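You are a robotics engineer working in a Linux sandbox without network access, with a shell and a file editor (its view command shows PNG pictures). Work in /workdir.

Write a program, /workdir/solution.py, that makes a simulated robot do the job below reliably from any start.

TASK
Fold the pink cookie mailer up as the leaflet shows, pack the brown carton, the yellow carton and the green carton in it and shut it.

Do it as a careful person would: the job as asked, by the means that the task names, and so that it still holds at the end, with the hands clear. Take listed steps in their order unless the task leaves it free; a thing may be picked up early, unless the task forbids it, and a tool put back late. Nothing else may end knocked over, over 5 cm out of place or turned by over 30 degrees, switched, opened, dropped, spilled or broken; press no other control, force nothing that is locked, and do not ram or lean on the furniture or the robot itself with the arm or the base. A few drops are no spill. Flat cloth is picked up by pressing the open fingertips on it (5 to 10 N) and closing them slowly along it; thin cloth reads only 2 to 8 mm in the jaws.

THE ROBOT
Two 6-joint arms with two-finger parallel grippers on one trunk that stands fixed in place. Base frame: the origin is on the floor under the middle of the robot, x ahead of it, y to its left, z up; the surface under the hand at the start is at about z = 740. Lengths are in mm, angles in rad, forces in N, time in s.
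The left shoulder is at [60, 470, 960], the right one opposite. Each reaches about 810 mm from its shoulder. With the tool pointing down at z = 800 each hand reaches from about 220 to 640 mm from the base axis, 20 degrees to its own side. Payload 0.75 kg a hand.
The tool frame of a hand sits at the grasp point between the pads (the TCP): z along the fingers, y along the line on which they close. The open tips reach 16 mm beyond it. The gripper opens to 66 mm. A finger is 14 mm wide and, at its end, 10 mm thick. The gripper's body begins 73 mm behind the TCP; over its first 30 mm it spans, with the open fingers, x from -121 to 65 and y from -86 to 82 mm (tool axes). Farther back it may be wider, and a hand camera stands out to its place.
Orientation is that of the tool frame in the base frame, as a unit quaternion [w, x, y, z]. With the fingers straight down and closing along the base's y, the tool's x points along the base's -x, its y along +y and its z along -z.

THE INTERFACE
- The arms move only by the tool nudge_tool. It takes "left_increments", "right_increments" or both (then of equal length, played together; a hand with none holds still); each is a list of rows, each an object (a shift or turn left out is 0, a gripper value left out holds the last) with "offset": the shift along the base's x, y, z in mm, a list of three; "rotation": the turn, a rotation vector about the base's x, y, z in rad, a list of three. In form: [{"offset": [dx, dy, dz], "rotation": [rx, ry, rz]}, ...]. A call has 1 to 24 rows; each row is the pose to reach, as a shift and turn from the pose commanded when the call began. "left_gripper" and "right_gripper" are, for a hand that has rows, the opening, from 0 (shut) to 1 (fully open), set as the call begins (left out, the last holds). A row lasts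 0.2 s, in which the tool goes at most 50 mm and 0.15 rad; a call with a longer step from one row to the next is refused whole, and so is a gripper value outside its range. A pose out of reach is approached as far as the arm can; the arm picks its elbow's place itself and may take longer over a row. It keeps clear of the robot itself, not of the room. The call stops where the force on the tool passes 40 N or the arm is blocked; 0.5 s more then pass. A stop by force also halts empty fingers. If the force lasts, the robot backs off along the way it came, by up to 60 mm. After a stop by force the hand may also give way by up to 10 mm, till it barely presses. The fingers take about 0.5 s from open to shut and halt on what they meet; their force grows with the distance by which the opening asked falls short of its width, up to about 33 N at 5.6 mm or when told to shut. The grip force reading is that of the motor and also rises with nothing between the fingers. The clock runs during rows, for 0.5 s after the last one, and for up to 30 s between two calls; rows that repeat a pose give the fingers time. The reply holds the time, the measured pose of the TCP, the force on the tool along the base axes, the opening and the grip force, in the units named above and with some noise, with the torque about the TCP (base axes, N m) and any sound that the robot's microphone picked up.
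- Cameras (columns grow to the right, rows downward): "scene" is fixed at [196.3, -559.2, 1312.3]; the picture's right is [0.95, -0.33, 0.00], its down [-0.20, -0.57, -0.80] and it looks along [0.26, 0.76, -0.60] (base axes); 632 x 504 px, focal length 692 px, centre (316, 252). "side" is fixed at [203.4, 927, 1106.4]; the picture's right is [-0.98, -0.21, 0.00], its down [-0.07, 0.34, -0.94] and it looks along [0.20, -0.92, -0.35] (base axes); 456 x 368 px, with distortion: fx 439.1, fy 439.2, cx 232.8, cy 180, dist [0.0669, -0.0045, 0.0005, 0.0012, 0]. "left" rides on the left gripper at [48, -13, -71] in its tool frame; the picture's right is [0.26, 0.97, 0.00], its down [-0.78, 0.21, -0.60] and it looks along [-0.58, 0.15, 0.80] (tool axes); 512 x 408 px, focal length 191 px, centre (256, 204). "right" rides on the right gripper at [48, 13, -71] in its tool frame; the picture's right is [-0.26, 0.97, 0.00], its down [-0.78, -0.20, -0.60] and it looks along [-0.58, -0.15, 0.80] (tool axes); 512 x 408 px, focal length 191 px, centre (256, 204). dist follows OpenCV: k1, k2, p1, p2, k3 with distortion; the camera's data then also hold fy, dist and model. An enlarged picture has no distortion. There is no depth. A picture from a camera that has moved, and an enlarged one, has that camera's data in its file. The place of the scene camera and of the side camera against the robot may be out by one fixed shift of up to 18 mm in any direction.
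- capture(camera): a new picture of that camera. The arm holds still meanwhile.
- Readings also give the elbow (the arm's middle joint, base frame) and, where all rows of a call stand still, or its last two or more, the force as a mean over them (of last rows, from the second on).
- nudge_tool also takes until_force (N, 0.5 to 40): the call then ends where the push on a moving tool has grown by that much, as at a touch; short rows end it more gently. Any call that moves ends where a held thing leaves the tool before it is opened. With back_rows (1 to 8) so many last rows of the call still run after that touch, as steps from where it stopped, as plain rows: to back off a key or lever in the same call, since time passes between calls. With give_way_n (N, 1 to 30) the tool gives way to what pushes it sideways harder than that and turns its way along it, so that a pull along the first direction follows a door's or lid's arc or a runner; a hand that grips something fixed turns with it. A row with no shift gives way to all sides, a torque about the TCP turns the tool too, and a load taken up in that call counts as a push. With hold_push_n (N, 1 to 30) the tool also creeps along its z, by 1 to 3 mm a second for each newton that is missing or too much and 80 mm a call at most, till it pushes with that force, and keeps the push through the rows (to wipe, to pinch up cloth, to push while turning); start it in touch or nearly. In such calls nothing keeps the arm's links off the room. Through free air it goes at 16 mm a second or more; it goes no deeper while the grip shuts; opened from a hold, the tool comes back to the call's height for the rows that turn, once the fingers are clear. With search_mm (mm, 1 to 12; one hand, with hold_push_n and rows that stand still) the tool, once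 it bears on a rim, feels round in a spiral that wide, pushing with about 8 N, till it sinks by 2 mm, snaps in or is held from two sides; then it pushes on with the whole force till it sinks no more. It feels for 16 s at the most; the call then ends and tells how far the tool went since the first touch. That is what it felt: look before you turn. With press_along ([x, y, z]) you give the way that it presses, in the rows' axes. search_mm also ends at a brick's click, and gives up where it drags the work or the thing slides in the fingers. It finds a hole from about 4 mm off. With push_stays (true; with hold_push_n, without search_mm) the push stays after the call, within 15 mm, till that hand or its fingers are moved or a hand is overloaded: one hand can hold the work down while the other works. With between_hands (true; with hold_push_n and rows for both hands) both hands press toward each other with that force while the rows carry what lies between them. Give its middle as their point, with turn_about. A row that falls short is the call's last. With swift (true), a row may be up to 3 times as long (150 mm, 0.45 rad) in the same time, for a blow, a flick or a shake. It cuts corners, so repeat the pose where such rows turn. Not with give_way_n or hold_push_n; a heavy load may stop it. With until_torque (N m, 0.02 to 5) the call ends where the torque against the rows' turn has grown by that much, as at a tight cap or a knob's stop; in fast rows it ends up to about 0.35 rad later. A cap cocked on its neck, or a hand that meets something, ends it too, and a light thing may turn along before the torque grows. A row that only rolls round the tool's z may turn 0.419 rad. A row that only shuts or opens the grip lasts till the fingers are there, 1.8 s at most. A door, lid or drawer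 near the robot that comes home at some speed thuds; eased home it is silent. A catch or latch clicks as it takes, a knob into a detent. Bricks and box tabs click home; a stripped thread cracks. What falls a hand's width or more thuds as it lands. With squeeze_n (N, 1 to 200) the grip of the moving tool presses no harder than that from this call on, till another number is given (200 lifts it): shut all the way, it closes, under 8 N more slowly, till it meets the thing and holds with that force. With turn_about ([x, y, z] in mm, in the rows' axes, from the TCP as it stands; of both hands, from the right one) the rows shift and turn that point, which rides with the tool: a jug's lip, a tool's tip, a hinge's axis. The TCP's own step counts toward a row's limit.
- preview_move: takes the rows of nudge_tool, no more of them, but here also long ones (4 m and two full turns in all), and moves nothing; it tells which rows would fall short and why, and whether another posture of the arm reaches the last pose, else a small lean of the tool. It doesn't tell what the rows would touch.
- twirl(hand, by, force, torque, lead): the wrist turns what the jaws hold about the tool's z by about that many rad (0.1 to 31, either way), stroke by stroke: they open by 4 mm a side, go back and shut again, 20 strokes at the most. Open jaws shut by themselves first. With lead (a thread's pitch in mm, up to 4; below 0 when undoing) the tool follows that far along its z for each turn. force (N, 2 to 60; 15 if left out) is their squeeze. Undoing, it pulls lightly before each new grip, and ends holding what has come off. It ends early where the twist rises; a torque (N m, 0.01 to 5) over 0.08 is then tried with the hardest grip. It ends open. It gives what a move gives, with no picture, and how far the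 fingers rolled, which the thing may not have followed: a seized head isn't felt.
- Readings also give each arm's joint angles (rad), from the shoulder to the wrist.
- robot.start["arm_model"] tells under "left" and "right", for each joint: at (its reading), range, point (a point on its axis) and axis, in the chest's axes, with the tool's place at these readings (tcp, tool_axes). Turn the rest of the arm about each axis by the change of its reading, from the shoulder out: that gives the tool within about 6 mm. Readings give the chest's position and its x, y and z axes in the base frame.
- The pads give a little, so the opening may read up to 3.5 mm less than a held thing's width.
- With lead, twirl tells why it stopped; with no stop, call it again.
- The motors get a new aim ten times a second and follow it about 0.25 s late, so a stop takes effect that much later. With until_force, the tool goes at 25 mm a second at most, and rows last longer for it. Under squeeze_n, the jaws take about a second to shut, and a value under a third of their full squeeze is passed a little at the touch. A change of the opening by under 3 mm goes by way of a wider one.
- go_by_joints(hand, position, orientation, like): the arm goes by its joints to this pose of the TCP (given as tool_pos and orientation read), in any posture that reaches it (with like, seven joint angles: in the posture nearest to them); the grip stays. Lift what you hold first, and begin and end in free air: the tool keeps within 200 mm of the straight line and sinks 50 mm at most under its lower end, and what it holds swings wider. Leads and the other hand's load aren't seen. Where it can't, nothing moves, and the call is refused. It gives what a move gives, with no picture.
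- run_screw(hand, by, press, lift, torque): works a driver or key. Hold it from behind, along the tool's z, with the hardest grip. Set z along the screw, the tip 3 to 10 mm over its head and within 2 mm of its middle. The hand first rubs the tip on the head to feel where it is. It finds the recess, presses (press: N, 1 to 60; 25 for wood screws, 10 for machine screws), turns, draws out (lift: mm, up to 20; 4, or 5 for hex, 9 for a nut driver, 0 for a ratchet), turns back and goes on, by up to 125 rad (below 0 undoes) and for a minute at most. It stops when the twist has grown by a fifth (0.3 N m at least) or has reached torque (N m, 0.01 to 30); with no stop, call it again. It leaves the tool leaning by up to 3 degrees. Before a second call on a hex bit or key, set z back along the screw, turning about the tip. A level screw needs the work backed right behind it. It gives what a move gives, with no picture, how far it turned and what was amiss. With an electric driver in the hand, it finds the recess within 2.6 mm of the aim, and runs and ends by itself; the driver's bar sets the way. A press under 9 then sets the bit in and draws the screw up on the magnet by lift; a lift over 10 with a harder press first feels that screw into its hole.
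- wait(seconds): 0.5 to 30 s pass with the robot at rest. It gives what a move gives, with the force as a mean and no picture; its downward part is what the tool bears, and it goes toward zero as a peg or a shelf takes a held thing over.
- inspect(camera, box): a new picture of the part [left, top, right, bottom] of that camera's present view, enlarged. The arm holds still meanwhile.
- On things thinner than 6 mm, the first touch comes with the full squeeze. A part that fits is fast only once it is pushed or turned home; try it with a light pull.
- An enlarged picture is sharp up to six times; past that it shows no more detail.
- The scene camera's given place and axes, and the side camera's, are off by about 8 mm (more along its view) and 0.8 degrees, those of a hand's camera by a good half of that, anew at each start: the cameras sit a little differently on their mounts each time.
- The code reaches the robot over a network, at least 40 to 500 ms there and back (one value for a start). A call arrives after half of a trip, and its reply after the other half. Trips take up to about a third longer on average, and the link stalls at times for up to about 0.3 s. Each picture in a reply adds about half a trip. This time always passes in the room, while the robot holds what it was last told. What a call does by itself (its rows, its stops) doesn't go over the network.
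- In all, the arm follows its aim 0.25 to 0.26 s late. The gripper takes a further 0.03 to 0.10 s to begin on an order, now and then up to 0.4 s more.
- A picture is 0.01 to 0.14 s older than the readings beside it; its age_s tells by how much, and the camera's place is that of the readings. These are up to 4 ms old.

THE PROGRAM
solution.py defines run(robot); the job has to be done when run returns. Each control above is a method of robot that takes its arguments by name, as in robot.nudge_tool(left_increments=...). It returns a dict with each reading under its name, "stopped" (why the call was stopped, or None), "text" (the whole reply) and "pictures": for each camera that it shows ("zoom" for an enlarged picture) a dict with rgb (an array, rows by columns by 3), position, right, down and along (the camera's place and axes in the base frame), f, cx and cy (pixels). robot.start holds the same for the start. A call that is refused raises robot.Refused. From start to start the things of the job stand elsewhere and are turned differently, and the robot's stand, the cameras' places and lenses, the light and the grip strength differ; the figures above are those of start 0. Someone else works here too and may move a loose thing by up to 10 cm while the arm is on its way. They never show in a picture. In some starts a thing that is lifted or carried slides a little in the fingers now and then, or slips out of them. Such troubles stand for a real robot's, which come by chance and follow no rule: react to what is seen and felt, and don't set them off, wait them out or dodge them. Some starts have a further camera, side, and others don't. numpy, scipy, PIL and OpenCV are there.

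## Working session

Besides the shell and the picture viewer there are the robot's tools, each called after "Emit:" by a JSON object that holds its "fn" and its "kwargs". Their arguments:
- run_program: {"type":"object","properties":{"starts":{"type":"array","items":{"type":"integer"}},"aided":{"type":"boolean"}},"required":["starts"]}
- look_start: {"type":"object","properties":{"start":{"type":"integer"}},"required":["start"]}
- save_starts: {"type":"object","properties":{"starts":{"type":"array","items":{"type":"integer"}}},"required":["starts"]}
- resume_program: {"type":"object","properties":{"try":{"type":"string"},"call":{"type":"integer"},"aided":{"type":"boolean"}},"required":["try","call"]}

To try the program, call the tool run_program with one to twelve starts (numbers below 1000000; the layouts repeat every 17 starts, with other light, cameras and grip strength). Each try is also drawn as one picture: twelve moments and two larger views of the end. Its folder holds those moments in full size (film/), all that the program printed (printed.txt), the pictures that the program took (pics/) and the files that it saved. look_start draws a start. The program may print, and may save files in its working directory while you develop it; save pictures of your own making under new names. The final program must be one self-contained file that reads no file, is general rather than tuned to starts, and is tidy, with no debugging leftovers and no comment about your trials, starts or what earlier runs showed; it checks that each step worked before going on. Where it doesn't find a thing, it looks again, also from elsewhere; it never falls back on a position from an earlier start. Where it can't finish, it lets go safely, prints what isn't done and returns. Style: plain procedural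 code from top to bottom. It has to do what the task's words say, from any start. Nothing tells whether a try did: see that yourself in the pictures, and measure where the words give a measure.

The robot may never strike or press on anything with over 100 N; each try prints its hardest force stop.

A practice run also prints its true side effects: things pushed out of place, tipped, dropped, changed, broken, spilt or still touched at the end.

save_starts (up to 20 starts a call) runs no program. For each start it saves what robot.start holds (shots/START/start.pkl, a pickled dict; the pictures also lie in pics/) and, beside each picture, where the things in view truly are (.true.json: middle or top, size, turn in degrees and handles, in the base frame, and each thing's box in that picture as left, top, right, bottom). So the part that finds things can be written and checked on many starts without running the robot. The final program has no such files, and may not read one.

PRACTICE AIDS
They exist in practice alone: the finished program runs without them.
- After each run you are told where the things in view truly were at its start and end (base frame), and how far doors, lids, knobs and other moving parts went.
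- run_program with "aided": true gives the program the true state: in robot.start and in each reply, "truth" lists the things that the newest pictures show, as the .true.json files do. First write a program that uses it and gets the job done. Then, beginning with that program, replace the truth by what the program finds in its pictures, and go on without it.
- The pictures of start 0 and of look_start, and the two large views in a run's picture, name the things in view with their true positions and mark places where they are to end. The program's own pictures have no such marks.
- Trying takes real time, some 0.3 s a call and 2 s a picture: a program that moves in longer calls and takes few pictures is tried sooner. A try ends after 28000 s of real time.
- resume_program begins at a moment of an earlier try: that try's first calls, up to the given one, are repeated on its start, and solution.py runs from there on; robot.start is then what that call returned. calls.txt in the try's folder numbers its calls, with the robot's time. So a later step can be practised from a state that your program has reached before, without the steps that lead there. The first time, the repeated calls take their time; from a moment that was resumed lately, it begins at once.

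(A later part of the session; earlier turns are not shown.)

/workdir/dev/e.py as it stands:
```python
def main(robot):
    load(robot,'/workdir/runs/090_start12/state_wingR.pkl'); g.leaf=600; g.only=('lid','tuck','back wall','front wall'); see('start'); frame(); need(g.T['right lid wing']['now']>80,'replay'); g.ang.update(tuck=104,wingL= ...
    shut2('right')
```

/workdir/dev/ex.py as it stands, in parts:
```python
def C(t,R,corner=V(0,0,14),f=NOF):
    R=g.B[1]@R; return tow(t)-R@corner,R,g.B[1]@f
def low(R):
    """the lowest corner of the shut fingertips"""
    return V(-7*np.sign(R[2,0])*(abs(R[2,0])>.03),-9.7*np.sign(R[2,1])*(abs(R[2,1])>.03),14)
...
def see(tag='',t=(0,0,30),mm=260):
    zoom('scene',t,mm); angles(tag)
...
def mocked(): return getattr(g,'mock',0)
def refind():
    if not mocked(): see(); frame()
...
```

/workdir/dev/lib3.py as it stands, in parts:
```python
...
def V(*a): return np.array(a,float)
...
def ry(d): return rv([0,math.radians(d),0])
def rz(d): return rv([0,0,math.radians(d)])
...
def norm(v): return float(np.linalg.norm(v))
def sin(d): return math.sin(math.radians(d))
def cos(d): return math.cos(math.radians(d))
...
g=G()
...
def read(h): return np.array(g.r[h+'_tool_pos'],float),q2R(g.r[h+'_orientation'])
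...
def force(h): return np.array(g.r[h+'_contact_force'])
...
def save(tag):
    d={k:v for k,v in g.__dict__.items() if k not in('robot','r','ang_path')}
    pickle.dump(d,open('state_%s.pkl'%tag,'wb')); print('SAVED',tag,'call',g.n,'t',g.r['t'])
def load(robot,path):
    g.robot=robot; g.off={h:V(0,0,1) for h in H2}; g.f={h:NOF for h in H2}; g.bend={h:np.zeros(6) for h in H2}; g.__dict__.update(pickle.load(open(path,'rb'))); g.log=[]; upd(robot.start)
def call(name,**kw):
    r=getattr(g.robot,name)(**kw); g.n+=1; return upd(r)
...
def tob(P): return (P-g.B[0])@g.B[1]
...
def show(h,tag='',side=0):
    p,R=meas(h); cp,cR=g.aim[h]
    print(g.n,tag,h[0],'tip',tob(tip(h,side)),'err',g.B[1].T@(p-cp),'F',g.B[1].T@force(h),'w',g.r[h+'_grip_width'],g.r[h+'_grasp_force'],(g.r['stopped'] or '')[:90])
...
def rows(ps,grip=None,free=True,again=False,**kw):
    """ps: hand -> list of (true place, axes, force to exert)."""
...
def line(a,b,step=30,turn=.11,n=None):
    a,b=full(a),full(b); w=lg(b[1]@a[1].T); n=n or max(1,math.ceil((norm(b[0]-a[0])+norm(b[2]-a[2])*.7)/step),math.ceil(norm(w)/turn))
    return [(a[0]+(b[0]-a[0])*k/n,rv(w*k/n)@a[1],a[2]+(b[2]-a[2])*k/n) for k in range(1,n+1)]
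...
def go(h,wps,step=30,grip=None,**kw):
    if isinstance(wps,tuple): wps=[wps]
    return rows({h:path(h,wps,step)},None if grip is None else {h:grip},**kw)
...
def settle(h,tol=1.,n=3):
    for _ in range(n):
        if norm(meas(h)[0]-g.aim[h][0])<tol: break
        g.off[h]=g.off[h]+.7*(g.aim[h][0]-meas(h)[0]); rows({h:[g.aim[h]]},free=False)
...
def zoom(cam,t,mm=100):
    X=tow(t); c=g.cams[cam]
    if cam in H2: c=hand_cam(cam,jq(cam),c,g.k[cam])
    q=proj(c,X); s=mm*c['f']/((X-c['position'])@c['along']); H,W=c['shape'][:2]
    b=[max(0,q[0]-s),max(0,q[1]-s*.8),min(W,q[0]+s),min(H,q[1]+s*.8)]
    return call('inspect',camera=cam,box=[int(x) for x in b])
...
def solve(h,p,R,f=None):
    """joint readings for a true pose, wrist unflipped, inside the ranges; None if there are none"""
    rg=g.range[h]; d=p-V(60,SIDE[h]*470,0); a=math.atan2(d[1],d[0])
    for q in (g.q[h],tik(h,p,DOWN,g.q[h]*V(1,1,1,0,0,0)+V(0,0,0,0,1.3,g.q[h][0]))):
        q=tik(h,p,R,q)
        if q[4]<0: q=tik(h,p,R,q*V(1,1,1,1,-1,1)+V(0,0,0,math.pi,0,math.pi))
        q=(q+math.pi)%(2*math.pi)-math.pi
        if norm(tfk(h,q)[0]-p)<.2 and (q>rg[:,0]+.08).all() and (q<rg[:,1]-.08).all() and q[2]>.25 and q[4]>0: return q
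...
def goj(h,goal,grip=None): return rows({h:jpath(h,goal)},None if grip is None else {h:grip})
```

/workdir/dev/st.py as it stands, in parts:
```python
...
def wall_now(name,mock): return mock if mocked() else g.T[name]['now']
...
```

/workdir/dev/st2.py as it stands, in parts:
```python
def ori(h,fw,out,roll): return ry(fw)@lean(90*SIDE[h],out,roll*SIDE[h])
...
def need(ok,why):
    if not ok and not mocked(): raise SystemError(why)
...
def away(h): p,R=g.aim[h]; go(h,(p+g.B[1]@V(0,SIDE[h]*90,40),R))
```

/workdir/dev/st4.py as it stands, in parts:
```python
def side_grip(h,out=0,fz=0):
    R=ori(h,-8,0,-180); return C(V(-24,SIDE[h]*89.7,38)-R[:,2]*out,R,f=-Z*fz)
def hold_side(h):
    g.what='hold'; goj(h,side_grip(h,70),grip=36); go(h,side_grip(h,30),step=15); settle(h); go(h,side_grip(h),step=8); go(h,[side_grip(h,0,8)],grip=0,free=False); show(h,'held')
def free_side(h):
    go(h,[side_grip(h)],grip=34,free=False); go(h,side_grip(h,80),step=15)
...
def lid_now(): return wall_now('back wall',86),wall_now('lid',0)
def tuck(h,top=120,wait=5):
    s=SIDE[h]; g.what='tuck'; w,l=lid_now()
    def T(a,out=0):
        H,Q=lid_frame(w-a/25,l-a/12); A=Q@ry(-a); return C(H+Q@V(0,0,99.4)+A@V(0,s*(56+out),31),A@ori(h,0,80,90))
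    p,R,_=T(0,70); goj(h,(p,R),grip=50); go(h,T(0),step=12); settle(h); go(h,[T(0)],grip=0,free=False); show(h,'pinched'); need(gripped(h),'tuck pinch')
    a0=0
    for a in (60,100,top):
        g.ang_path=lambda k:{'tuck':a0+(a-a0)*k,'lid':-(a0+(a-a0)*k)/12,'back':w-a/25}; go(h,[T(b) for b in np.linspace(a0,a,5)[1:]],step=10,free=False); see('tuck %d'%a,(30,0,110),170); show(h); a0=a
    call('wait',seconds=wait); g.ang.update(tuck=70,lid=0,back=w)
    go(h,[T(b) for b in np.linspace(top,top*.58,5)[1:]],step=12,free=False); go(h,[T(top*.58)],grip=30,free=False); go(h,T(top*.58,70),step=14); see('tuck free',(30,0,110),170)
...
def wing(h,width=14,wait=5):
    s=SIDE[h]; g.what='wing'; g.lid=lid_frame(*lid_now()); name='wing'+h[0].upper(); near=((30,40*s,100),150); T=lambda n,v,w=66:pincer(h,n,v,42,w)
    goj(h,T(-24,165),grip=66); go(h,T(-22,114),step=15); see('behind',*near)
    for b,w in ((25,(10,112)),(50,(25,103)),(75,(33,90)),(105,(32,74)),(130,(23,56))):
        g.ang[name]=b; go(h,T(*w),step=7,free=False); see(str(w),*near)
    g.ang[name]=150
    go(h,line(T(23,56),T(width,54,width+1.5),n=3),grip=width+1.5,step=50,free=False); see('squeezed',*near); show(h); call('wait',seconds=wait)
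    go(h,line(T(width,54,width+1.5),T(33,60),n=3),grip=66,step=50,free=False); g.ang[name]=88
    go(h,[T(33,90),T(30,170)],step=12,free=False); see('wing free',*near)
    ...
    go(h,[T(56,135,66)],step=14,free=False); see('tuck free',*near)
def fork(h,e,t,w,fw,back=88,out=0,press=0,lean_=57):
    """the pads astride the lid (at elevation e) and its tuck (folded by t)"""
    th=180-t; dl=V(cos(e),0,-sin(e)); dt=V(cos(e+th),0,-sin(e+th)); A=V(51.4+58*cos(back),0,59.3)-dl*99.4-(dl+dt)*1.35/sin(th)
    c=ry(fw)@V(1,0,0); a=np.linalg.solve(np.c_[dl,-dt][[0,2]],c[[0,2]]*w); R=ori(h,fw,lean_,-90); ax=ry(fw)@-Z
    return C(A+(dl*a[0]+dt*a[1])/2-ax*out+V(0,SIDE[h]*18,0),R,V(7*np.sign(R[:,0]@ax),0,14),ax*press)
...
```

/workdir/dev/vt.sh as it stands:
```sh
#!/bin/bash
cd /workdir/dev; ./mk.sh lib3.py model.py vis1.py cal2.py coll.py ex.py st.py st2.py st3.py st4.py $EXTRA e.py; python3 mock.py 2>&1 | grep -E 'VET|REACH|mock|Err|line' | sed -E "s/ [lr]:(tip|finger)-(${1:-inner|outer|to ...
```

Emit:
{"fn": "resume_program", "kwargs": {"try": "090_start12", "call": 396, "aided": true}}

```text
start 12: the program ran to its end; ended at 905 s after 35 calls; force stops 0; side effects: none; picture: runs/094_start12/film.png
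truly, at the start (base frame, mm): pink cookie mailer middle [359.0, 110.0, 741.0], turned -81.0 degrees; brown carton middle [499.0, -126.0, 754.0], turned -180.0 degrees; pink cookie mailer inside top [363.0, 111.0, 743.0], turned -81.0 degrees; yellow carton middle [381.0, -163.0, 754.0], turned 39.0 degrees; green carton middle [273.0, -218.0, 754.0], turned 24.0 degrees; orange star disc middle [368.0, -436.0, 760.0], turned -90.0 degrees; blue clover disc middle [448.0, -436.0, 760.0], turned -90.0 degrees; pink cookie mailer right inner wall middle [386.0, -74.0, 741.0], turned to -0.0 degrees (shut 90.0, open 0.0); wooden disc rest middle [368.0, -436.0, 749.0], turned -90.0 degrees; yellow flower disc middle [288.0, -436.0, 760.0], turned -90.0 degrees; pink cookie mailer right wall top middle [382.0, -43.0, 741.0], turned to -0.0 degrees (shut 90.0, open 0.0); pink cookie mailer front wall middle [279.0, 99.0, 741.0], turned to 0.0 degrees (shut 90.0, open 0.0); red press knob middle [543.0, -436.0, 754.0], turned -90.0 degrees; pink cookie mailer left front ear middle [264.0, 210.0, 741.0], turned to -0.0 degrees (shut 90.0, open 0.0); pink cookie mailer right outer wall middle [377.0, -11.0, 741.0], turned to -0.0 degrees (shut 90.0, open 0.0); pink cookie mailer right front ear middle [297.0, -12.0, 741.0], turned to -0.0 degrees (shut 90.0, open 0.0)
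truly, at the end (base frame, mm): pink cookie mailer middle [309.0, 38.0, 741.0], turned -90.0 degrees; brown carton middle [487.0, -84.0, 754.0], turned -170.0 degrees; pink cookie mailer inside top [313.0, 38.0, 743.0], turned -90.0 degrees; yellow carton middle [498.0, -194.0, 754.0], turned 6.0 degrees; green carton middle [269.0, -226.0, 754.0], turned 31.0 degrees; pink cookie mailer right lid wing middle [331.0, -46.0, 846.0], turned to 83.1 degrees (shut 90.0, open 0.0); pink cookie mailer left lid wing middle [332.0, 121.0, 846.0], turned to 88.6 degrees (shut 90.0, open 0.0); pink cookie mailer tuck flap middle [321.0, 38.0, 891.0], turned to 99.0 degrees (shut 90.0, open 0.0); pink cookie mailer left wall top middle [310.0, 129.0, 800.0], turned to 90.1 degrees (shut 90.0, open 0.0); pink cookie mailer right wall top middle [308.0, -52.0, 799.0], turned to 93.1 degrees (shut 90.0, open 0.0); pink cookie mailer lid middle [353.0, 38.0, 849.0], turned to 6.6 degrees (shut 90.0, open 0.0); pink cookie mailer left outer wall middle [310.0, 132.0, 771.0], turned to 89.5 degrees (shut 90.0, open 0.0); pink cookie mailer left back ear middle [338.0, 128.0, 769.0], turned to 89.5 degrees (shut 90.0, open 0.0); pink cookie mailer left inner wall middle [310.0, 125.0, 771.0], turned to 89.2 degrees (shut 90.0, open 0.0); pink cookie mailer right outer wall middle [308.0, -55.0, 771.0], turned to 89.5 degrees (shut 90.0, open 0.0); pink cookie mailer right inner wall middle [309.0, -48.0, 771.0], turned to 86.2 degrees (shut 90.0, open 0.0)
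truly, parts that move: pink cookie mailer right inner wall turns from 90 (shut) to 0 (open) degrees: -0 at the start, -0 to 89.4 on the way, 86.2 at the end; pink cookie mailer right wall top turns from 90 (shut) to 0 (open) degrees: -0 at the start, -0 to 93.1 on the way, 93.1 at the end; pink cookie mailer front wall turns from 90 (shut) to 0 (open) degrees: 0 at the start, 0 to 89.7 on the way, 89.7 at the end; pink cookie mailer left front ear turns from 90 (shut) to 0 (open) degrees: -0 at the start, -0 to -0 on the way, -0 at the end; pink cookie mailer right outer wall turns from 90 (shut) to 0 (open) degrees: -0 at the start, -0 to 89.5 on the way, 89.5 at the end; pink cookie mailer right front ear turns from 90 (shut) to 0 (open) degrees: -0 at the start, -0 to 89.4 on the way, 89.4 at the end; pink cookie mailer right lid wing turns from 90 (shut) to 0 (open) degrees: 89 at the start, 56.6 to 89 on the way, 83.1 at the end; pink cookie mailer right back ear turns from 90 (shut) to 0 (open) degrees: 89.4 at the start, 89.4 to 89.5 on the way, 89.5 at the end
397 start ANG bw=84? fw=90? llw=89 rlw=89 tf=104? [375.0, 24.0, 741.0] -1.0 0
402 fork ANG bw=84 fw=90? llw=89 rlw=89 tf=106 [375.0, 24.0, 741.0] -1.0 0
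402  r tip [ 56.8 -13.4 152.4] err [-1.9  0.9 -0.4] F [2.7 1.2 2.4] w 32.4 0.4 
404 e 70 ANG bw=89 fw=90 llw=89 lid=7 rlw=89 tf=120 [361.0, 25.0, 741.0] -1.0 0
404  r tip [ 14.5 -13.3 141.6] err [0.3 1.  0.5] F [5.4 4.5 0.2] w 32.4 0.3 
406 e 55 ANG bw=91 fw=90 llw=89 lid=9 rlw=89 tf=136 [351.0, 25.0, 741.0] -2.0 0
406  r tip [ -2.3 -13.8 130.7] err [1.5 0.5 3.3] F [5.3 3.2 1.2] w 30.1 1.4 
408 e 40 ANG bw=91 fw=90 llw=89 lid=9 rlw=76 tf=152 [334.0, 22.0, 741.0] 1.0 0
408  r tip [-15.4 -13.4 117.5] err [1.3 0.9 6. ] F [2.6 3.1 2.6] w 25.7 2.1 
410 e 30 ANG bw=91 fw=90 llw=89 lid=16 rlw=57 tf=160 [328.0, 23.0, 741.0] 1.0 0
410  r tip [-22.3 -11.7 106.3] err [1.8 2.5 6.7] F [ 0.  -0.6  9.2] w 29.2 8.9 
412 e 20 ANG bw=91 fw=90 llw=89 lid=23 rlw=63 tf=154 [332.0, 23.0, 741.0] 2.0 0
412  r tip [-25.8 -11.2  99.1] err [ 3.4  3.  11.6] F [-0.4 -0.9 14.1] w 27.6 4.5 
414 opened ANG bw=91 fw=90 llw=89 lid=8 rlw=75 tf=104 [317.0, 33.0, 741.0] 0.0 0
414  r tip [-43.8 -16.8  80.3] err [-0.4 -2.4 -4.8] F [-3.4 -3.8  2.7] w 65.8 0.6 
416 e 8 4 ANG bw=91 fw=90 llw=89 lid=8 rlw=78 tf=104 [313.0, 38.0, 741.0] 0.0 0
416  r tip [-46.1 -15.5  71.9] err [-0.3 -1.1 -3.1] F [1.7 0.6 2.7] w 65.6 0.7 
418 e 0 4 ANG bw=91 fw=90 llw=89 lid=8 rlw=83 tf=104 [311.0, 39.0, 741.0] -1.0 0
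418  r tip [-47.1 -15.6  64.5] err [-0.8 -1.2 -2.1] F [-0.5 -2.   4.2] w 65.6 0.0 
420 e 0 9 ANG bw=91 fw=90 llw=89 lid=8 rlw=83 tf=104 [309.0, 40.0, 741.0] -2.0 0
420  r tip [-50.1 -18.1  55.5] err [ -3.7  -3.6 -10.9] F [0.7 1.6 1.6] w 65.6 0.0 
422 e 0 15 ANG bw=91 fw=90 llw=89 lid=8 rlw=83 tf=104 [305.0, 40.0, 741.0] -3.0 0
422  r tip [-54.1 -23.3  44.7] err [ -7.6  -8.6 -21.4] F [0.6 2.1 0.9] w 65.6 0.0 
SAVED pressed call 422 t 883.5
425 up 8 ANG bw=91 fw=90 llw=89 lid=7 rlw=83 tf=104 [306.0, 40.0, 741.0] -2.0 0
427 up 30 ANG bw=91 fw=90 llw=89 lid=7 rlw=83 tf=102 [308.0, 39.0, 741.0] -1.0 0
429 up 80 ANG bw=91 fw=90? llw=89 lid=7 rlw=83 tf=99 [309.0, 38.0, 742.0] -1.0 0
431 end ANG bw=91? fw=90? llw=89 lid=7 rlw=83 tf=99 [309.0, 38.0, 741.0] 0.0 0
```

```bash
cd /workdir/dev; python3 - <<'E'
s=open('st4.py').read()
s=s[:s.index('def fork(')]
s+='''def stopper(h,out=0): return C(V(-53-11-out,-SIDE[h]*8,34),rz(SIDE[h]*6)@ori(h,0,46,90))
def fork(h,e,w,fw,back=90,out=0,press=0,a=30):
    """the rear pad's corner on the lid (at elevation e), a from its front crease"""
    n=V(sin(e),0,cos(e)); X=V(51.4+58*cos(back),0,59.3)+V(-cos(e),0,sin(e))*(99.4-a)+n*(1.35+out)
    R=ori(h,fw,57,-90); ax=ry(fw)@-Z
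    return C(X+V(0,SIDE[h]*10,0),R,V(7*np.sign(R[:,0]@ax),w/2*np.sign(R[0,1]),14),-n*press)
def shut2(h):
    s=SIDE[h]; o=OTHER[h]; g.what='shut2'; w,l=lid_now(); near=((10,0,70),170); e0=180-w-l
    def W(e): return np.interp(e,[38,50],[27,56])
    def T(e,**k): return fork(h,e,W(e),np.interp(e,[30,96],[-14,30]),np.interp(e,[60,96],[90,w]),a=np.interp(e,[40,96],[30,22]),**k)
    goj(o,stopper(o,25),grip=0); go(o,stopper(o),step=8)
    p,R,_=T(e0,out=12); goj(h,(p+g.B[1]@V(20,s*110,40),R),grip=56); go(h,[(p+g.B[1]@V(20,0,30),R),(p,R)],step=25); settle(h)
    for e in (70,50,38,30,20):
        g.ang_path=lambda k:{'lid':max(0,180-w-(e0+(e-e0)*k)),'tuck':np.interp(e0+(e-e0)*k,[38,50],[118,104])}
        go(h,[T(b,press=np.interp(b,[40,96],[4,0])) for b in np.linspace(e0,e,4)[1:]],step=7,grip=W(e),free=False); e0=e; see('e %d'%e,*near); show(h); need(norm(force(h))<19,'jam')
    need(g.T['lid']['now']>60,'lid'); p,R,_=stopper(o,25); go(o,[(p,R),(p+g.B[1]@V(0,-s*120,60),R)])
    def P_(e,f=4,up=0):
        R=ori(h,0,57,-90); return C(V(51.4-64*cos(e),s*10,61+64*sin(e)+up),R,V(7*np.sign(-R[2,0]),33*np.sign(R[0,1]),14),-Z*f)
    g.ang['lid']=78; go(h,line(T(20,press=4),P_(19),n=4),grip=66,step=50,free=False); see('opened',*near); show(h)
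    g.ang['lid']=96
    for e,f in ((8,4),(0,4),(0,9),(0,15)): go(h,P_(e,f),step=4,free=False); see('e %d %d'%(e,f),*near); show(h)
    save('pressed'); call('wait',seconds=10)
    for up in (8,30,80): go(h,P_(0,0,up),step=5,free=False); see('up %d'%up,*near)
    away(h); see('end',*near)
'''
open('st4.py','w').write(s)
E
./vt.sh 'inner|outer|top|wing|fear|bear'
```

```text
   VET 397 shut2 l:d405-tuck -3@17/26 l:d405-wingL -4@17/26 l:finger-front -8@25/26 l:tip-front 2@25/26
   VET 400 shut2 l:tip-front -5@1/4 l:finger-front -8@3/4
   VET 404 shut2 r:tip-lid -4@9/10 r:finger-lid -2@9/10
   VET 406 shut2 r:tip-lid -4@1/6 r:finger-lid -3@2/6 l:cam-r:tip 8@3/6
   VET 408 shut2 r:tip-lid -6@1/3 r:finger-lid -7@0/3 r:tip-tuck 1@0/3 r:finger-tuck 1@0/3
   VET 410 shut2 r:tip-lid -2@0/3 r:finger-lid -0@0/3
   VET 412 shut2 r:tip-lid -2@0/3 r:finger-lid 1@0/3 l:finger-r:tip 9@2/3
   VET 414 shut2 l:tip-front -2@1/6 l:finger-front -8@0/6 l:rail-lid -13@0/6 l:plate-lid 3@0/6 l:rail-tuck -12@0/6 l:rail-wingL -10@0/6
   VET 415 shut2 r:tip-lid 0@3/4
   VET 419 shut2 r:tip-lid 1@2/3
   VET 421 shut2 r:tip-lid 1@0/1
   VET 423 shut2 r:tip-lid 1@1/2
   VET 426 shut2 r:tip-lid 2@0/4
mock time 60 s, calls 434
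```

```bash
cd /workdir/dev; sed -i 's/return C(V(-53-11-out,-SIDE\[h\]\*8,34),rz(SIDE\[h\]\*6)@ori(h,0,46,90))/return C(V(-53-10-out,SIDE[h]*12,34),rz(SIDE[h]*22)@ori(h,0,62,-90))/; s/goj(o,stopper(o,25),grip=0); go(o,stopper(o),step=8)/p,R,_=stopper(o,15); goj(o,(p+g.B[1]@V(0,-s*100,50),R),grip=0); go(o,(p,R)); go(o,stopper(o),step=8)/' st4.py; ./vt.sh 'inner|outer|top|wing|fear|bear|lid'
```

```text
   VET 397 shut2 l:plate-stand 6@22/23
   VET 398 shut2 l:plate-stand 0@3/4 l:tip-front -4@3/4 l:finger-front -9@3/4
   VET 399 shut2 l:plate-stand 8@0/2 l:tip-front -5@1/2 l:finger-front -12@0/2
   VET 407 shut2 r:tip-tuck 1@0/3 r:finger-tuck 1@0/3
   VET 413 shut2 l:plate-stand -10@0/6 l:tip-front -2@1/6 l:finger-front -2@0/6
mock time 53 s, calls 433
```

```bash
cd /workdir/dev; sed -i "s/see('start'); frame();/refind();/; s/g.ang.update(tuck=104/g.ang.update(front=90,tuck=104/" e.py; ./vt.sh 'inner|outer|top|wing|fear|bear|lid'
```

```text
   VET 396 shut2 l:plate-stand 6@22/23
   VET 397 shut2 l:plate-stand 0@3/4
   VET 398 shut2 l:plate-stand 8@0/2 l:tip-front 1@1/2 l:finger-front 0@1/2
   VET 406 shut2 r:tip-tuck 1@0/3 r:finger-tuck 1@0/3
   VET 412 shut2 l:plate-stand -10@0/6
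mock time 53 s, calls 432
```

```bash
cd /workdir/dev; sed -i 's/p,R,_=stopper(o,15); goj(o,(p+g.B\[1\]@V(0,-s\*100,50),R),grip=0)/p,R,_=stopper(o,8); goj(o,(p+g.B[1]@V(0,-s*110,70),R),grip=0)/; s/p,R,_=stopper(o,25); go(o,\[(p,R),(p+g.B\[1\]@V(0,-s\*120,60),R)\])/p,R,_=stopper(o,8); go(o,[(p,R),(p+g.B[1]@V(0,-s*120,70),R)])/; s/rz(SIDE\[h\]\*22)@ori(h,0,62,-90)/rz(SIDE[h]*18)@ori(h,0,62,-90)/' st4.py; ./vt.sh 'inner|outer|top|wing|fear|bear|lid'
```

```text
   VET 398 shut2 l:tip-front 1@0/1 l:finger-front -3@0/1
   VET 406 shut2 r:tip-tuck 1@0/3 r:finger-tuck 1@0/3
mock time 53 s, calls 432
```

Emit:
{"fn": "resume_program", "kwargs": {"try": "090_start12", "call": 396, "aided": true}}

```text
start 12: the program ran to its end; ended at 917 s after 40 calls; force stops 0; side effects: none; picture: runs/095_start12/film.png
truly, at the start (base frame, mm): pink cookie mailer middle [359.0, 110.0, 741.0], turned -81.0 degrees; brown carton middle [499.0, -126.0, 754.0], turned -180.0 degrees; pink cookie mailer inside top [363.0, 111.0, 743.0], turned -81.0 degrees; yellow carton middle [381.0, -163.0, 754.0], turned 39.0 degrees; green carton middle [273.0, -218.0, 754.0], turned 24.0 degrees; orange star disc middle [368.0, -436.0, 760.0], turned -90.0 degrees; blue clover disc middle [448.0, -436.0, 760.0], turned -90.0 degrees; pink cookie mailer right inner wall middle [386.0, -74.0, 741.0], turned to -0.0 degrees (shut 90.0, open 0.0); wooden disc rest middle [368.0, -436.0, 749.0], turned -90.0 degrees; yellow flower disc middle [288.0, -436.0, 760.0], turned -90.0 degrees; pink cookie mailer right wall top middle [382.0, -43.0, 741.0], turned to -0.0 degrees (shut 90.0, open 0.0); pink cookie mailer front wall middle [279.0, 99.0, 741.0], turned to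 0.0 degrees (shut 90.0, open 0.0); red press knob middle [543.0, -436.0, 754.0], turned -90.0 degrees; pink cookie mailer left front ear middle [264.0, 210.0, 741.0], turned to -0.0 degrees (shut 90.0, open 0.0); pink cookie mailer right outer wall middle [377.0, -11.0, 741.0], turned to -0.0 degrees (shut 90.0, open 0.0); pink cookie mailer right front ear middle [297.0, -12.0, 741.0], turned to -0.0 degrees (shut 90.0, open 0.0)
truly, at the end (base frame, mm): pink cookie mailer middle [375.0, 21.0, 741.0], turned -95.0 degrees; brown carton middle [487.0, -84.0, 754.0], turned -170.0 degrees; pink cookie mailer inside top [379.0, 21.0, 743.0], turned -95.0 degrees; yellow carton middle [498.0, -194.0, 754.0], turned 6.0 degrees; green carton middle [269.0, -226.0, 754.0], turned 31.0 degrees; pink cookie mailer left wall top middle [383.0, 111.0, 800.0], turned to 90.0 degrees (shut 90.0, open 0.0); pink cookie mailer left lid wing middle [378.0, 104.0, 800.0], turned to 89.0 degrees (shut 90.0, open 0.0); pink cookie mailer left outer wall middle [383.0, 115.0, 771.0], turned to 89.5 degrees (shut 90.0, open 0.0); pink cookie mailer left inner wall middle [382.0, 107.0, 771.0], turned to 89.3 degrees (shut 90.0, open 0.0); pink cookie mailer right lid wing middle [364.0, -60.0, 800.0], turned to 89.0 degrees (shut 90.0, open 0.0); pink cookie mailer right wall top middle [368.0, -69.0, 800.0], turned to 89.7 degrees (shut 90.0, open 0.0); pink cookie mailer left back ear middle [411.0, 109.0, 769.0], turned to 89.5 degrees (shut 90.0, open 0.0); pink cookie mailer tuck flap middle [330.0, 25.0, 813.0], turned to 104.8 degrees (shut 90.0, open 0.0); pink cookie mailer lid middle [380.0, 21.0, 819.0], turned to 65.5 degrees (shut 90.0, open 0.0); pink cookie mailer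 right front ear middle [339.0, -66.0, 769.0], turned to 89.4 degrees (shut 90.0, open 0.0); pink cookie mailer right outer wall middle [368.0, -72.0, 771.0], turned to 89.5 degrees (shut 90.0, open 0.0)
truly, parts that move: pink cookie mailer right inner wall turns from 90 (shut) to 0 (open) degrees: -0 at the start, -0 to 89.6 on the way, 89.6 at the end; pink cookie mailer right wall top turns from 90 (shut) to 0 (open) degrees: -0 at the start, -0 to 90 on the way, 89.7 at the end; pink cookie mailer front wall turns from 90 (shut) to 0 (open) degrees: 0 at the start, 0 to 91.3 on the way, 89.4 at the end; pink cookie mailer left front ear turns from 90 (shut) to 0 (open) degrees: -0 at the start, -0 to -0 on the way, -0 at the end; pink cookie mailer right outer wall turns from 90 (shut) to 0 (open) degrees: -0 at the start, -0 to 89.5 on the way, 89.5 at the end; pink cookie mailer right front ear turns from 90 (shut) to 0 (open) degrees: -0 at the start, -0 to 89.5 on the way, 89.4 at the end; pink cookie mailer right lid wing turns from 90 (shut) to 0 (open) degrees: 89 at the start, 88.8 to 89 on the way, 89 at the end; pink cookie mailer right back ear turns from 90 (shut) to 0 (open) degrees: 89.4 at the start, 89.4 to 89.5 on the way, 89.5 at the end
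397  ANG bw=84? fw=90? llw=89 rlw=89 tf=104? [375.0, 24.0, 741.0] -1.0 0
408 e 70 ANG bw=84? fw=90 llw=89 lid=14 rlw=89 tf=104 [379.0, 23.0, 742.0] -5.0 1
408  r tip [  5.   -5.6 141.6] err [1.6 0.6 0.9] F [6.8 4.1 1. ] w 56.5 0.7 
410 e 50 ANG bw=84? fw=91 llw=89 lid=37 rlw=89 tf=104 [375.0, 23.0, 741.0] -8.0 0
410  r tip [-24.   -3.9 120.6] err [-3.   2.4  0.7] F [4.4 3.1 1.2] w 56.4 0.5 
412 e 38 ANG bw=84? fw=91 llw=89 lid=58 rlw=89 tf=123 [378.0, 23.0, 741.0] -4.0 0
412  r tip [-24.7  -4.  101.4] err [-8.2  2.3 -5.2] F [0.5 0.4 3.6] w 27.6 0.9 
414 e 30 ANG bw=84? fw=91 llw=89 lid=63 rlw=89 tf=116 [378.0, 23.0, 741.0] -4.0 0
414  r tip [-26.2  -5.2  92.8] err [-3.9  1.2 -4.6] F [3.4 2.3 3.3] w 25.8 2.9 
416 e 20 ANG bw=84? fw=91 llw=89 lid=69 rlw=89 tf=120 [377.0, 22.0, 741.0] -5.0 0
416  r tip [-31.3  -4.9  85.3] err [-3.6  1.3 -1.4] F [ 1.3 -0.6  6. ] w 28.6 5.8 
419 opened ANG bw=91 fw=91 llw=89 lid=74 rlw=89 tf=103 [375.0, 21.0, 741.0] -5.0 0
419  r tip [-43.3  -7.2  81.4] err [-1.4 -0.9 -6. ] F [-1.9 -3.8  3.5] w 65.7 0.3 
421 e 8 4 ANG bw=91 fw=91 llw=89? lid=82 rlw=89 tf=104 [375.0, 21.0, 741.0] -5.0 0
421  r tip [-47.1  -6.5  72. ] err [-2.4 -0.2 -3.7] F [2.1 2.  4.7] w 65.7 0.4 
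423 e 0 4 ANG bw=91 fw=89 llw=89? lid=92 rlw=89 tf=103 [375.0, 21.0, 741.0] -5.0 0
423  r tip [-48.3  -7.6  61.7] err [-2.9 -1.3 -4.9] F [-1.7 -2.   4.8] w 65.6 0.0 
425 e 0 9 ANG bw=91 fw=89 llw=89? lid=92 rlw=89 tf=103 [375.0, 21.0, 741.0] -5.0 0
425  r tip [-49.   -7.1  61. ] err [-3.6 -0.8 -5.6] F [1.9 1.2 8. ] w 65.6 0.1 
427 e 0 15 ANG bw=91 fw=89 llw=89? lid=92 rlw=89 tf=104 [375.0, 21.0, 741.0] -5.0 0
427  r tip [-51.3  -7.5  60.6] err [-5.9 -1.1 -6. ] F [ 1.8  2.9 14.5] w 65.6 0.4 
SAVED pressed call 427 t 895.4
430 up 8 ANG bw=91 fw=89 llw=89 lid=82 rlw=89 tf=103 [375.0, 21.0, 741.0] -5.0 0
432 up 30 ANG bw=91 fw=89 llw=89 lid=66 rlw=89 tf=105 [375.0, 21.0, 741.0] -5.0 0
434 up 80 ANG bw=91? fw=89 llw=89 lid=66 rlw=89 tf=105 [375.0, 21.0, 741.0] -5.0 0
436 end ANG bw=91? fw=89? llw=89 lid=66 rlw=89 tf=105 [375.0, 21.0, 741.0] -5.0 0
```

```bash
cd /workdir/dev; python3 - <<'E'
import pickle,json,glob
for s in range(17):
    d={}
    for f in glob.glob('/workdir/shots/%d/pics/*.true.json'%s):
        j=json.load(open(f)); j=j if isinstance(j,list) else j.get('things',j)
        for x in j:
            if 'carton' in x['name'] and 'centre' in x: d[x['name'][:6]]=(round(x['centre'][0]),round(x['centre'][1]),round(x['yaw']))
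    print(s,d)
print(x)
for x in j:
    if 'carton' in x['name']: print(x)
E
```

```text
0 {'brown ': (331, -70, 148), 'yellow': (350, -159, 72), 'green ': (485, -68, -68)}
1 {'brown ': (279, -114, -33), 'yellow': (332, -209, 101), 'green ': (393, -110, -100)}
2 {'brown ': (571, -67, -69), 'yellow': (465, -67, -70), 'green ': (393, -176, -76)}
3 {'brown ': (339, -88, 113), 'yellow': (408, -190, -56), 'green ': (527, 6, -98)}
4 {'brown ': (392, -70, -112), 'yellow': (255, -121, 94), 'green ': (455, -194, 18)}
5 {'brown ': (431, -146, -90), 'yellow': (532, -99, -154), 'green ': (478, -259, -8)}
6 {'brown ': (436, -183, 108), 'yellow': (506, -85, 105), 'green ': (548, -205, -109)}
7 {'brown ': (500, -305, -12), 'yellow': (470, -45, -73), 'green ': (506, -183, -110)}
8 {'brown ': (342, -130, 79), 'yellow': (573, -59, -37), 'green ': (549, -219, -20)}
9 {'brown ': (323, -202, -5), 'yellow': (525, -94, 89), 'green ': (419, -224, -177)}
10 {'brown ': (432, -102, -120), 'yellow': (346, -223, -134), 'green ': (592, -113, -162)}
11 {'brown ': (344, -197, 174), 'yellow': (542, -311, -75), 'green ': (402, -107, 96)}
12 {'brown ': (499, -126, -180), 'yellow': (381, -163, 39), 'green ': (273, -218, 24)}
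13 {'brown ': (333, -163, -83), 'yellow': (443, -192, 20), 'green ': (592, -176, 14)}
14 {'brown ': (431, -188, -133), 'yellow': (548, -126, -36), 'green ': (317, -140, 71)}
15 {'brown ': (436, -82, 89), 'yellow': (402, -206, 61), 'green ': (568, -25, -26)}
16 {'brown ': (506, -246, 154), 'yellow': (422, -128, 77), 'green ': (465, 33, -112)}
{'name': 'pink cookie mailer right wall top', 'centre': [376.0, 104.0, 741.0], 'moves': 'turns', 'axis': [-0.98, 0.2, 0.0], 'pivot': [377.0, 108.0, 741.0], 'now': -0.0, 'shut_open': [90.0, 0.0], 'box': [101, 0, 109, 41]}
{'name': 'brown carton', 'centre': [506.0, -246.0, 754.0], 'size': [40.0, 72.0, 28.0], 'yaw': 154.0, 'tilt': 0, 'foot_top_z': [740.0, 768.0]}
{'name': 'yellow carton', 'centre': [422.0, -128.0, 754.0], 'size': [40.0, 72.0, 28.0], 'yaw': 77.0, 'tilt': 0, 'foot_top_z': [740.0, 768.0]}
{'name': 'green carton', 'centre': [465.0, 33.0, 754.0], 'size': [40.0, 72.0, 28.0], 'yaw': -112.0, 'tilt': 0, 'foot_top_z': [740.0, 768.0], 'box': [26, 18, 83, 93]}
```

```bash
cd /workdir/dev; cat > st5.py <<'E'
def pick(name,h='right',pitch=-18):
    g.what='pick'; c=g.T[name]; best=None
    for az in (c['yaw']+90,c['yaw']-90):
        R=rz(az)@ori(h,pitch,0,-180); p=V(*c['centre'][:2],757)-R@V(0,0,14); q=solve(h,p,R); q2=solve(h,p+Z*90,R)
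        if q is not None and q2 is not None:
            k=min(q[4],q2[4],.6)-abs(q[5]+2.2)*.05
            if best is None or k>best[0]: best=(k,p,R)
    need(best is not None,'reach'); _,p,R=best
    goj(h,(p+Z*90,R),grip=62); go(h,(p+Z*25,R),step=20); settle(h); go(h,(p,R),step=8); go(h,[(p,R)]*2,grip=0,squeeze_n=15,free=False); show(h,'picked'); go(h,(p+Z*130,R),step=20)
def place(v,h='right',pitch=-18):
    g.what='place'; R=ori(h,pitch,0,-180); T=lambda v,z,fz=0:C(V(3,v,z),R,f=-Z*fz)
    goj(h,T(v,150)); go(h,T(v,72),step=20); settle(h); go(h,T(v,24),step=10); go(h,T(v,20,1),step=3,free=False); show(h,'down')
    go(h,[T(v,20)],grip=46,squeeze_n=200,free=False); go(h,T(v,45),step=10)
    if v:
        s=np.sign(v); go(h,T(s*6,45),grip=0,step=12); go(h,T(s*6,16),step=10); go(h,T(s*26,16),step=5,free=False); go(h,[T(s*20,18),T(s*15,45)],step=10)
    go(h,T(v/2,150),step=25)
def pack():
    for name,v in (('green carton',42),('yellow carton',-42),('brown carton',0)):
        pick(name); refind(); place(v); refind(); zoom('right',(0,0,20),100); print(name,tob(V(*g.T[name]['centre'])),g.T[name]['yaw'],g.T[name]['n']-g.n)
def rear(h,out=0,f=0): return C(V(56+10+out,SIDE[h]*12,24),rz(-SIDE[h]*18)@ori(h,0,55,-90),f=V(-f,0,0))
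def astride(h,e,t,al=34,at=30,back=88,out=0,press=0,push=0,fw=None,w=None):
    """pose and opening with the rear pad's corner on the lid and the front pad's on the tuck"""
    dl=V(cos(e),0,-sin(e)); dt=V(-cos(t-e),0,-sin(t-e)); n=V(sin(e),0,cos(e)); m=V(-sin(t-e),0,cos(t-e)); A=V(51.4+58*cos(back),0,59.3)-dl*99.4
    a=A+dl*al+n*(1.35+out); c=a-(A+dt*at+m*1.35); fw=math.degrees(math.atan2(-c[2],c[0])) if fw is None else fw; w=norm(c) if w is None else w
    R=ori(h,fw,57,-90)
    return C(a+V(0,SIDE[h]*10,0),R,V(7*np.sign(R[:,0]@ry(fw)@-Z),w/2*np.sign(R[0,1]),14),-n*press+V(push,0,0)),w
def shut3(h):
    s=SIDE[h]; o=OTHER[h]; g.what='shut3'; w,l=lid_now(); t0=wall_now('tuck flap',58); near=((10,0,70),170); e0=180-w-l
    def T(e,**k): return astride(h,e,t0,np.interp(e,[40,96],[34,20]),back=np.interp(e,[60,96],[90,w]),fw=np.interp(e,[37,96],[0,28]),w=66,**k)[0]
    p,R,_=rear(o,12); goj(o,(p+g.B[1]@V(0,-s*110,70),R),grip=0); go(o,(p,R)); go(o,rear(o,2),step=8)
    p,R,_=T(e0,out=12); goj(h,(p+g.B[1]@V(20,s*110,50),R),grip=66); go(h,[(p+g.B[1]@V(20,0,40),R),(p,R)],step=25); settle(h)
    for e in (70,50,37):
        g.ang_path=lambda k:{'lid':max(0,180-w-(e0+(e-e0)*k))}
        go(h,[T(b,press=np.interp(b,[40,96],[1.5,0])) for b in np.linspace(e0,e,4)[1:]],step=7,free=False); e0=e; see('e %d'%e,*near); show(h)
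    save('low'); last=T(37,press=1.5)
    for e,t in ((37,75),(37,92),(36,108),(29,108),(23,108)):
        W,wd=astride(h,e,t,press=1.5+(37-e)/5,push=(t-50)/15); g.ang.update(tuck=t,lid=180-w-e)
        rows({h:line(last,W,n=3),o:[rear(o,2,(t-50)/15)]},{h:wd},free=False); last=W; see('e %d t %d w %d'%(e,t,wd),*near); show(h); show(o)
    need(g.T['lid']['now']>60,'lid')
    def P_(e,f=4,up=0):
        R=ori(h,0,57,-90); return C(V(51.4-64*cos(e),s*10,61+64*sin(e)+up),R,V(7*np.sign(-R[2,0]),33*np.sign(R[0,1]),14),-Z*f)
    rows({h:line(last,P_(22),n=4),o:[rear(o,2)]},{h:66},free=False); see('opened',*near); show(h)
    g.ang.update(lid=96,tuck=90)
    for e,f in ((8,4),(0,4),(0,10)): go(h,P_(e,f),step=4,free=False); see('e %d %d'%(e,f),*near); show(h)
    p,R,_=rear(o,12); go(o,[(p,R),(p+g.B[1]@V(0,-s*120,70),R)]); save('pressed')
    for up in (8,30,80): go(h,P_(0,0,up),step=5,free=False); see('up %d'%up,*near)
    away(h); call('wait',seconds=30); see('end',*near)
E
sed -i 's/st4.py \$EXTRA/st4.py st5.py $EXTRA/' vt.sh
cat > e.py <<'E'
def main(robot):
    load(robot,'/workdir/runs/089_start12/state_sideR.pkl'); g.leaf=600; refind(); need(g.T['right wall top']['now']>75,'replay'); g.only=('lid','tuck','back wall','front wall')
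    g.ang.update(front=90,back=86,fearL=90,fearR=90,bearL=90,bearR=90,topL=90,topR=90,innerL=90,innerR=90,outerL=90,outerR=90)
    goj('left',(V(350,380,950),ori('left',0,0,0))); pack(); save('packed')
    hold_side('right'); refind(); tuck('left',100,.5); g.ang['tuck']=58; refind(); wing('left',14,.5)
    free_side('right'); away('right'); refind(); hold_side('left'); refind(); wing('right',14,.5); free_side('left'); away('left'); refind(); save('wingR'); shut3('right')
E
python3 - <<'E'
s=open('st4.py').read()
s=s.replace("for a in (60,100,top):","for a in (top,):").replace("np.linspace(a0,a,5)[1:]","np.linspace(a0,a,9)[1:]")
s=s.replace("""; see('behind',*near)
    for b,w in ((25,(10,112)),(50,(25,103)),(75,(33,90)),(105,(32,74)),(130,(23,56))):
        g.ang[name]=b; go(h,T(*w),step=7,free=False); see(str(w),*near)
""","""
    g.ang_path=lambda k:{name:130*k}; go(h,[T(*w) for w in ((10,112),(25,103),(33,90),(32,74),(23,56))],step=7,free=False)
""")
open('st4.py','w').write(s)
E
./vt.sh 'inner|outer|top|wing|fear|bear|lid|tuck'
```

```text
   VET 299 pick r:finger-stand 8@2/4 r:d405-stand -2@3/4
   VET 300 pick r:d405-stand -15@3/4
   VET 301 pick r:d405-stand -15@0/2
   VET 302 pick r:d405-stand -8@0/7
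   VET 315 pick r:rail-tuck -8@4/9 r:body-tuck -3@5/9 r:plate-tuck 2@5/9 r:d405-tuck -16@6/9
   VET 320 place r:d405-tuck -1@0/9
   VET 332 pick r:rail-tuck -8@22/33 r:cam-tuck -10@27/33
   VET 334 pick r:rail-wingR -10@3/4
   VET 335 pick r:rail-wingR -12@1/4 r:plate-wingR -4@3/4
   VET 336 pick r:rail-wingR -11@1/2 r:plate-wingR -4@1/2
   VET 337 pick r:rail-wingR -11@0/7
   VET 373 hold l:d405-tuck 3@13/25 l:plate-tuck -1@18/25 l:rail-tuck -7@20/25
   VET 394 shut3 l:rail-lid -3@4/5 l:plate-lid 3@4/5 l:rail-wingL -2@4/5 l:plate-wingL 3@4/5
   VET 395 shut3 l:finger-back -4@1/2 l:rail-lid -5@1/2 l:plate-lid -0@1/2 l:d405-lid -5@1/2 l:d405-tuck -5@1/2 l:rail-wingL -5@1/2 l:plate-wingL -0@1/2 l:body-lid 2@1/2
   VET 405 shut3 l:finger-back -4@0/3
   VET 407 shut3 l:finger-back -4@0/3
   VET 409 shut3 l:finger-back -4@0/3
   VET 411 shut3 l:finger-back -4@0/3
   REACH 411 shut3 right 2 3 [0.91, 0.57, 1.92, 2.23, 0.48, -3.09]
   VET 413 shut3 l:finger-back -4@0/3
   REACH 413 shut3 right 0 3 [0.92, 0.58, 1.93, 2.31, 0.48, -3.18]
   VET 415 shut3 l:finger-back -4@0/4
   REACH 415 shut3 right 0 4 [0.92, 0.58, 1.93, 2.27, 0.49, -3.11]
mock time 251 s, calls 433
```

```bash
cd /workdir/dev; python3 - <<'E'
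s=open('st5.py').read()
s=s.replace("k=min(q[4],q2[4],.6)-abs(q[5]+2.2)*.05","k=min(q[4],q2[4],.6)-abs(q[5]+2.2)*.05-((p+R@V(-121,0,-138))[0]<215)")
s=s.replace("goj(h,(p+Z*90,R),grip=62)","goj(h,(p+Z*(110 if p[1]<-150 else 250),R),grip=62)")
s=s.replace("goj(h,T(v,150))","goj(h,T(-170,150)); go(h,T(v,120))").replace("go(h,T(v/2,150),step=25)","go(h,[T(v/2,110),T(-200,150)],step=25)")
s=s.replace("        pick(name); refind()","        if v==0: nudge(name,V(10,-110,0))\n        pick(name); refind()")
s=s.replace("def pack():","""def nudge(name,d,h='right'):
    g.what='nudge'; R=ori(h,10,45,0); p=V(*g.T[name]['centre'][:2],768)-R@low(R)
    goj(h,(p+V(0,-80,60),R),grip=0); go(h,(p+Z*8,R),step=15); go(h,[(p,R),(p,R,-Z*4)],step=4,free=False); go(h,(p+d,R,-Z*4),step=12,free=False); go(h,[(p+d+Z*5,R),(p+d+Z*100,R)],step=20); see('nudged',(100,-150,0),250)
    if mocked(): g.T[name]['centre']=(V(*g.T[name]['centre'])+d).tolist()
def pack():""")
s=s.replace("C(V(56+10+out,SIDE[h]*12,24),rz(-SIDE[h]*18)@ori(h,0,55,-90)","C(V(56+10+out,SIDE[h]*22,30),rz(-SIDE[h]*20)@ori(h,0,62,-90)")
s=s.replace("    a=A+dl*al+n*(1.35+out); c=a-(A+dt*at+m*1.35); fw=math.degrees(math.atan2(-c[2],c[0])) if fw is None else fw; w=norm(c) if w is None else w\n","    if al is None: al=np.linalg.solve(np.c_[dl,-dt][[0,2]],(ry(fw)@V(w,0,0)+(m-n)*1.35)[[0,2]])[0]\n    a=A+dl*al+n*(1.35+out)\n")
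s=s.replace("for e,t in ((37,75),(37,92),(36,108),(29,108),(23,108)):\n        W,wd=astride(h,e,t,press","for e,t,fw,wd in ((37,75,-2,56),(37,92,-10,48),(36,108,-16,40),(29,108,-16,40),(23,108,-16,40)):\n        W,wd=astride(h,e,t,None,fw=fw,w=wd,press")
s=s.replace("R=ori(h,fw,57,-90)","R=ori(h,fw,60,-90)").replace("[37,96],[0,28]","[37,96],[6,28]")
open('st5.py','w').write(s)
s=open('st4.py').read()
s=s.replace("g.what='hold'; goj(h,side_grip(h,70),grip=36)","g.what='hold'; p,R,_=side_grip(h,70); goj(h,(p+g.B[1]@V(-10,SIDE[h]*110,20),R),grip=36); go(h,(p,R))")
open('st4.py','w').write(s)
E
./vt.sh 'inner|outer|top|wing|fear|bear|lid|tuck'
```

```text
   VET 318 pick r:d405-tuck -7@8/10
   VET 338 nudge r:d405-leaflet 10@6/7 r:cam-wingR 1@6/7
   VET 339 nudge r:d405-leaflet 8@2/3 r:cam-wingR 1@0/3
   VET 340 nudge r:d405-leaflet -2@9/10
   VET 341 nudge r:d405-leaflet -1@0/6
   VET 344 pick r:d405-tuck 2@0/5
   VET 347 pick r:d405-tuck 2@4/7
   VET 348 place r:d405-tuck 3@0/9
   VET 407 shut3 l:tip-back 3@1/2 l:finger-back -1@1/2 l:d405-lid 1@1/2 l:d405-tuck 1@1/2
   VET 417 shut3 l:tip-back 3@0/3 l:finger-back -1@0/3
   VET 419 shut3 l:tip-back 3@0/3 l:finger-back -1@0/3
   VET 421 shut3 l:tip-back 3@0/3 l:finger-back -1@0/3
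   VET 423 shut3 l:tip-back 3@0/3 l:finger-back -1@0/3
   VET 425 shut3 l:tip-back 3@0/3 l:finger-back -1@0/3
   VET 427 shut3 l:tip-back 3@0/4 l:finger-back -1@0/4
mock time 284 s, calls 445
```

```bash
cd /workdir/dev; sed -i "s/R=ori(h,10,45,0); p=V/R=ori(h,0,45,-180); p=V/; s/go(h,(p+Z\*130,R),step=20)/go(h,[(p+Z*45,R),(p+V(0,-min(70,p[1]+290),130),R)],step=20)/; s/goj(h,(p+Z\*(110 if p\[1\]<-150 else 250),R),grip=62); go(h,(p+Z\*25,R),step=20)/goj(h,(p+V(0,-min(70,p[1]+290),130),R),grip=62); go(h,[(p+Z*50,R),(p+Z*25,R)],step=20)/; s/rz(-SIDE\[h\]\*20)@ori(h,0,62,-90)/rz(-SIDE[h]*24)@ori(h,0,64,-90)/" st5.py; ./vt.sh 'inner|outer|top|wing|fear|bear|lid|tuck|back'
```

```text
mock time 312 s, calls 450
```

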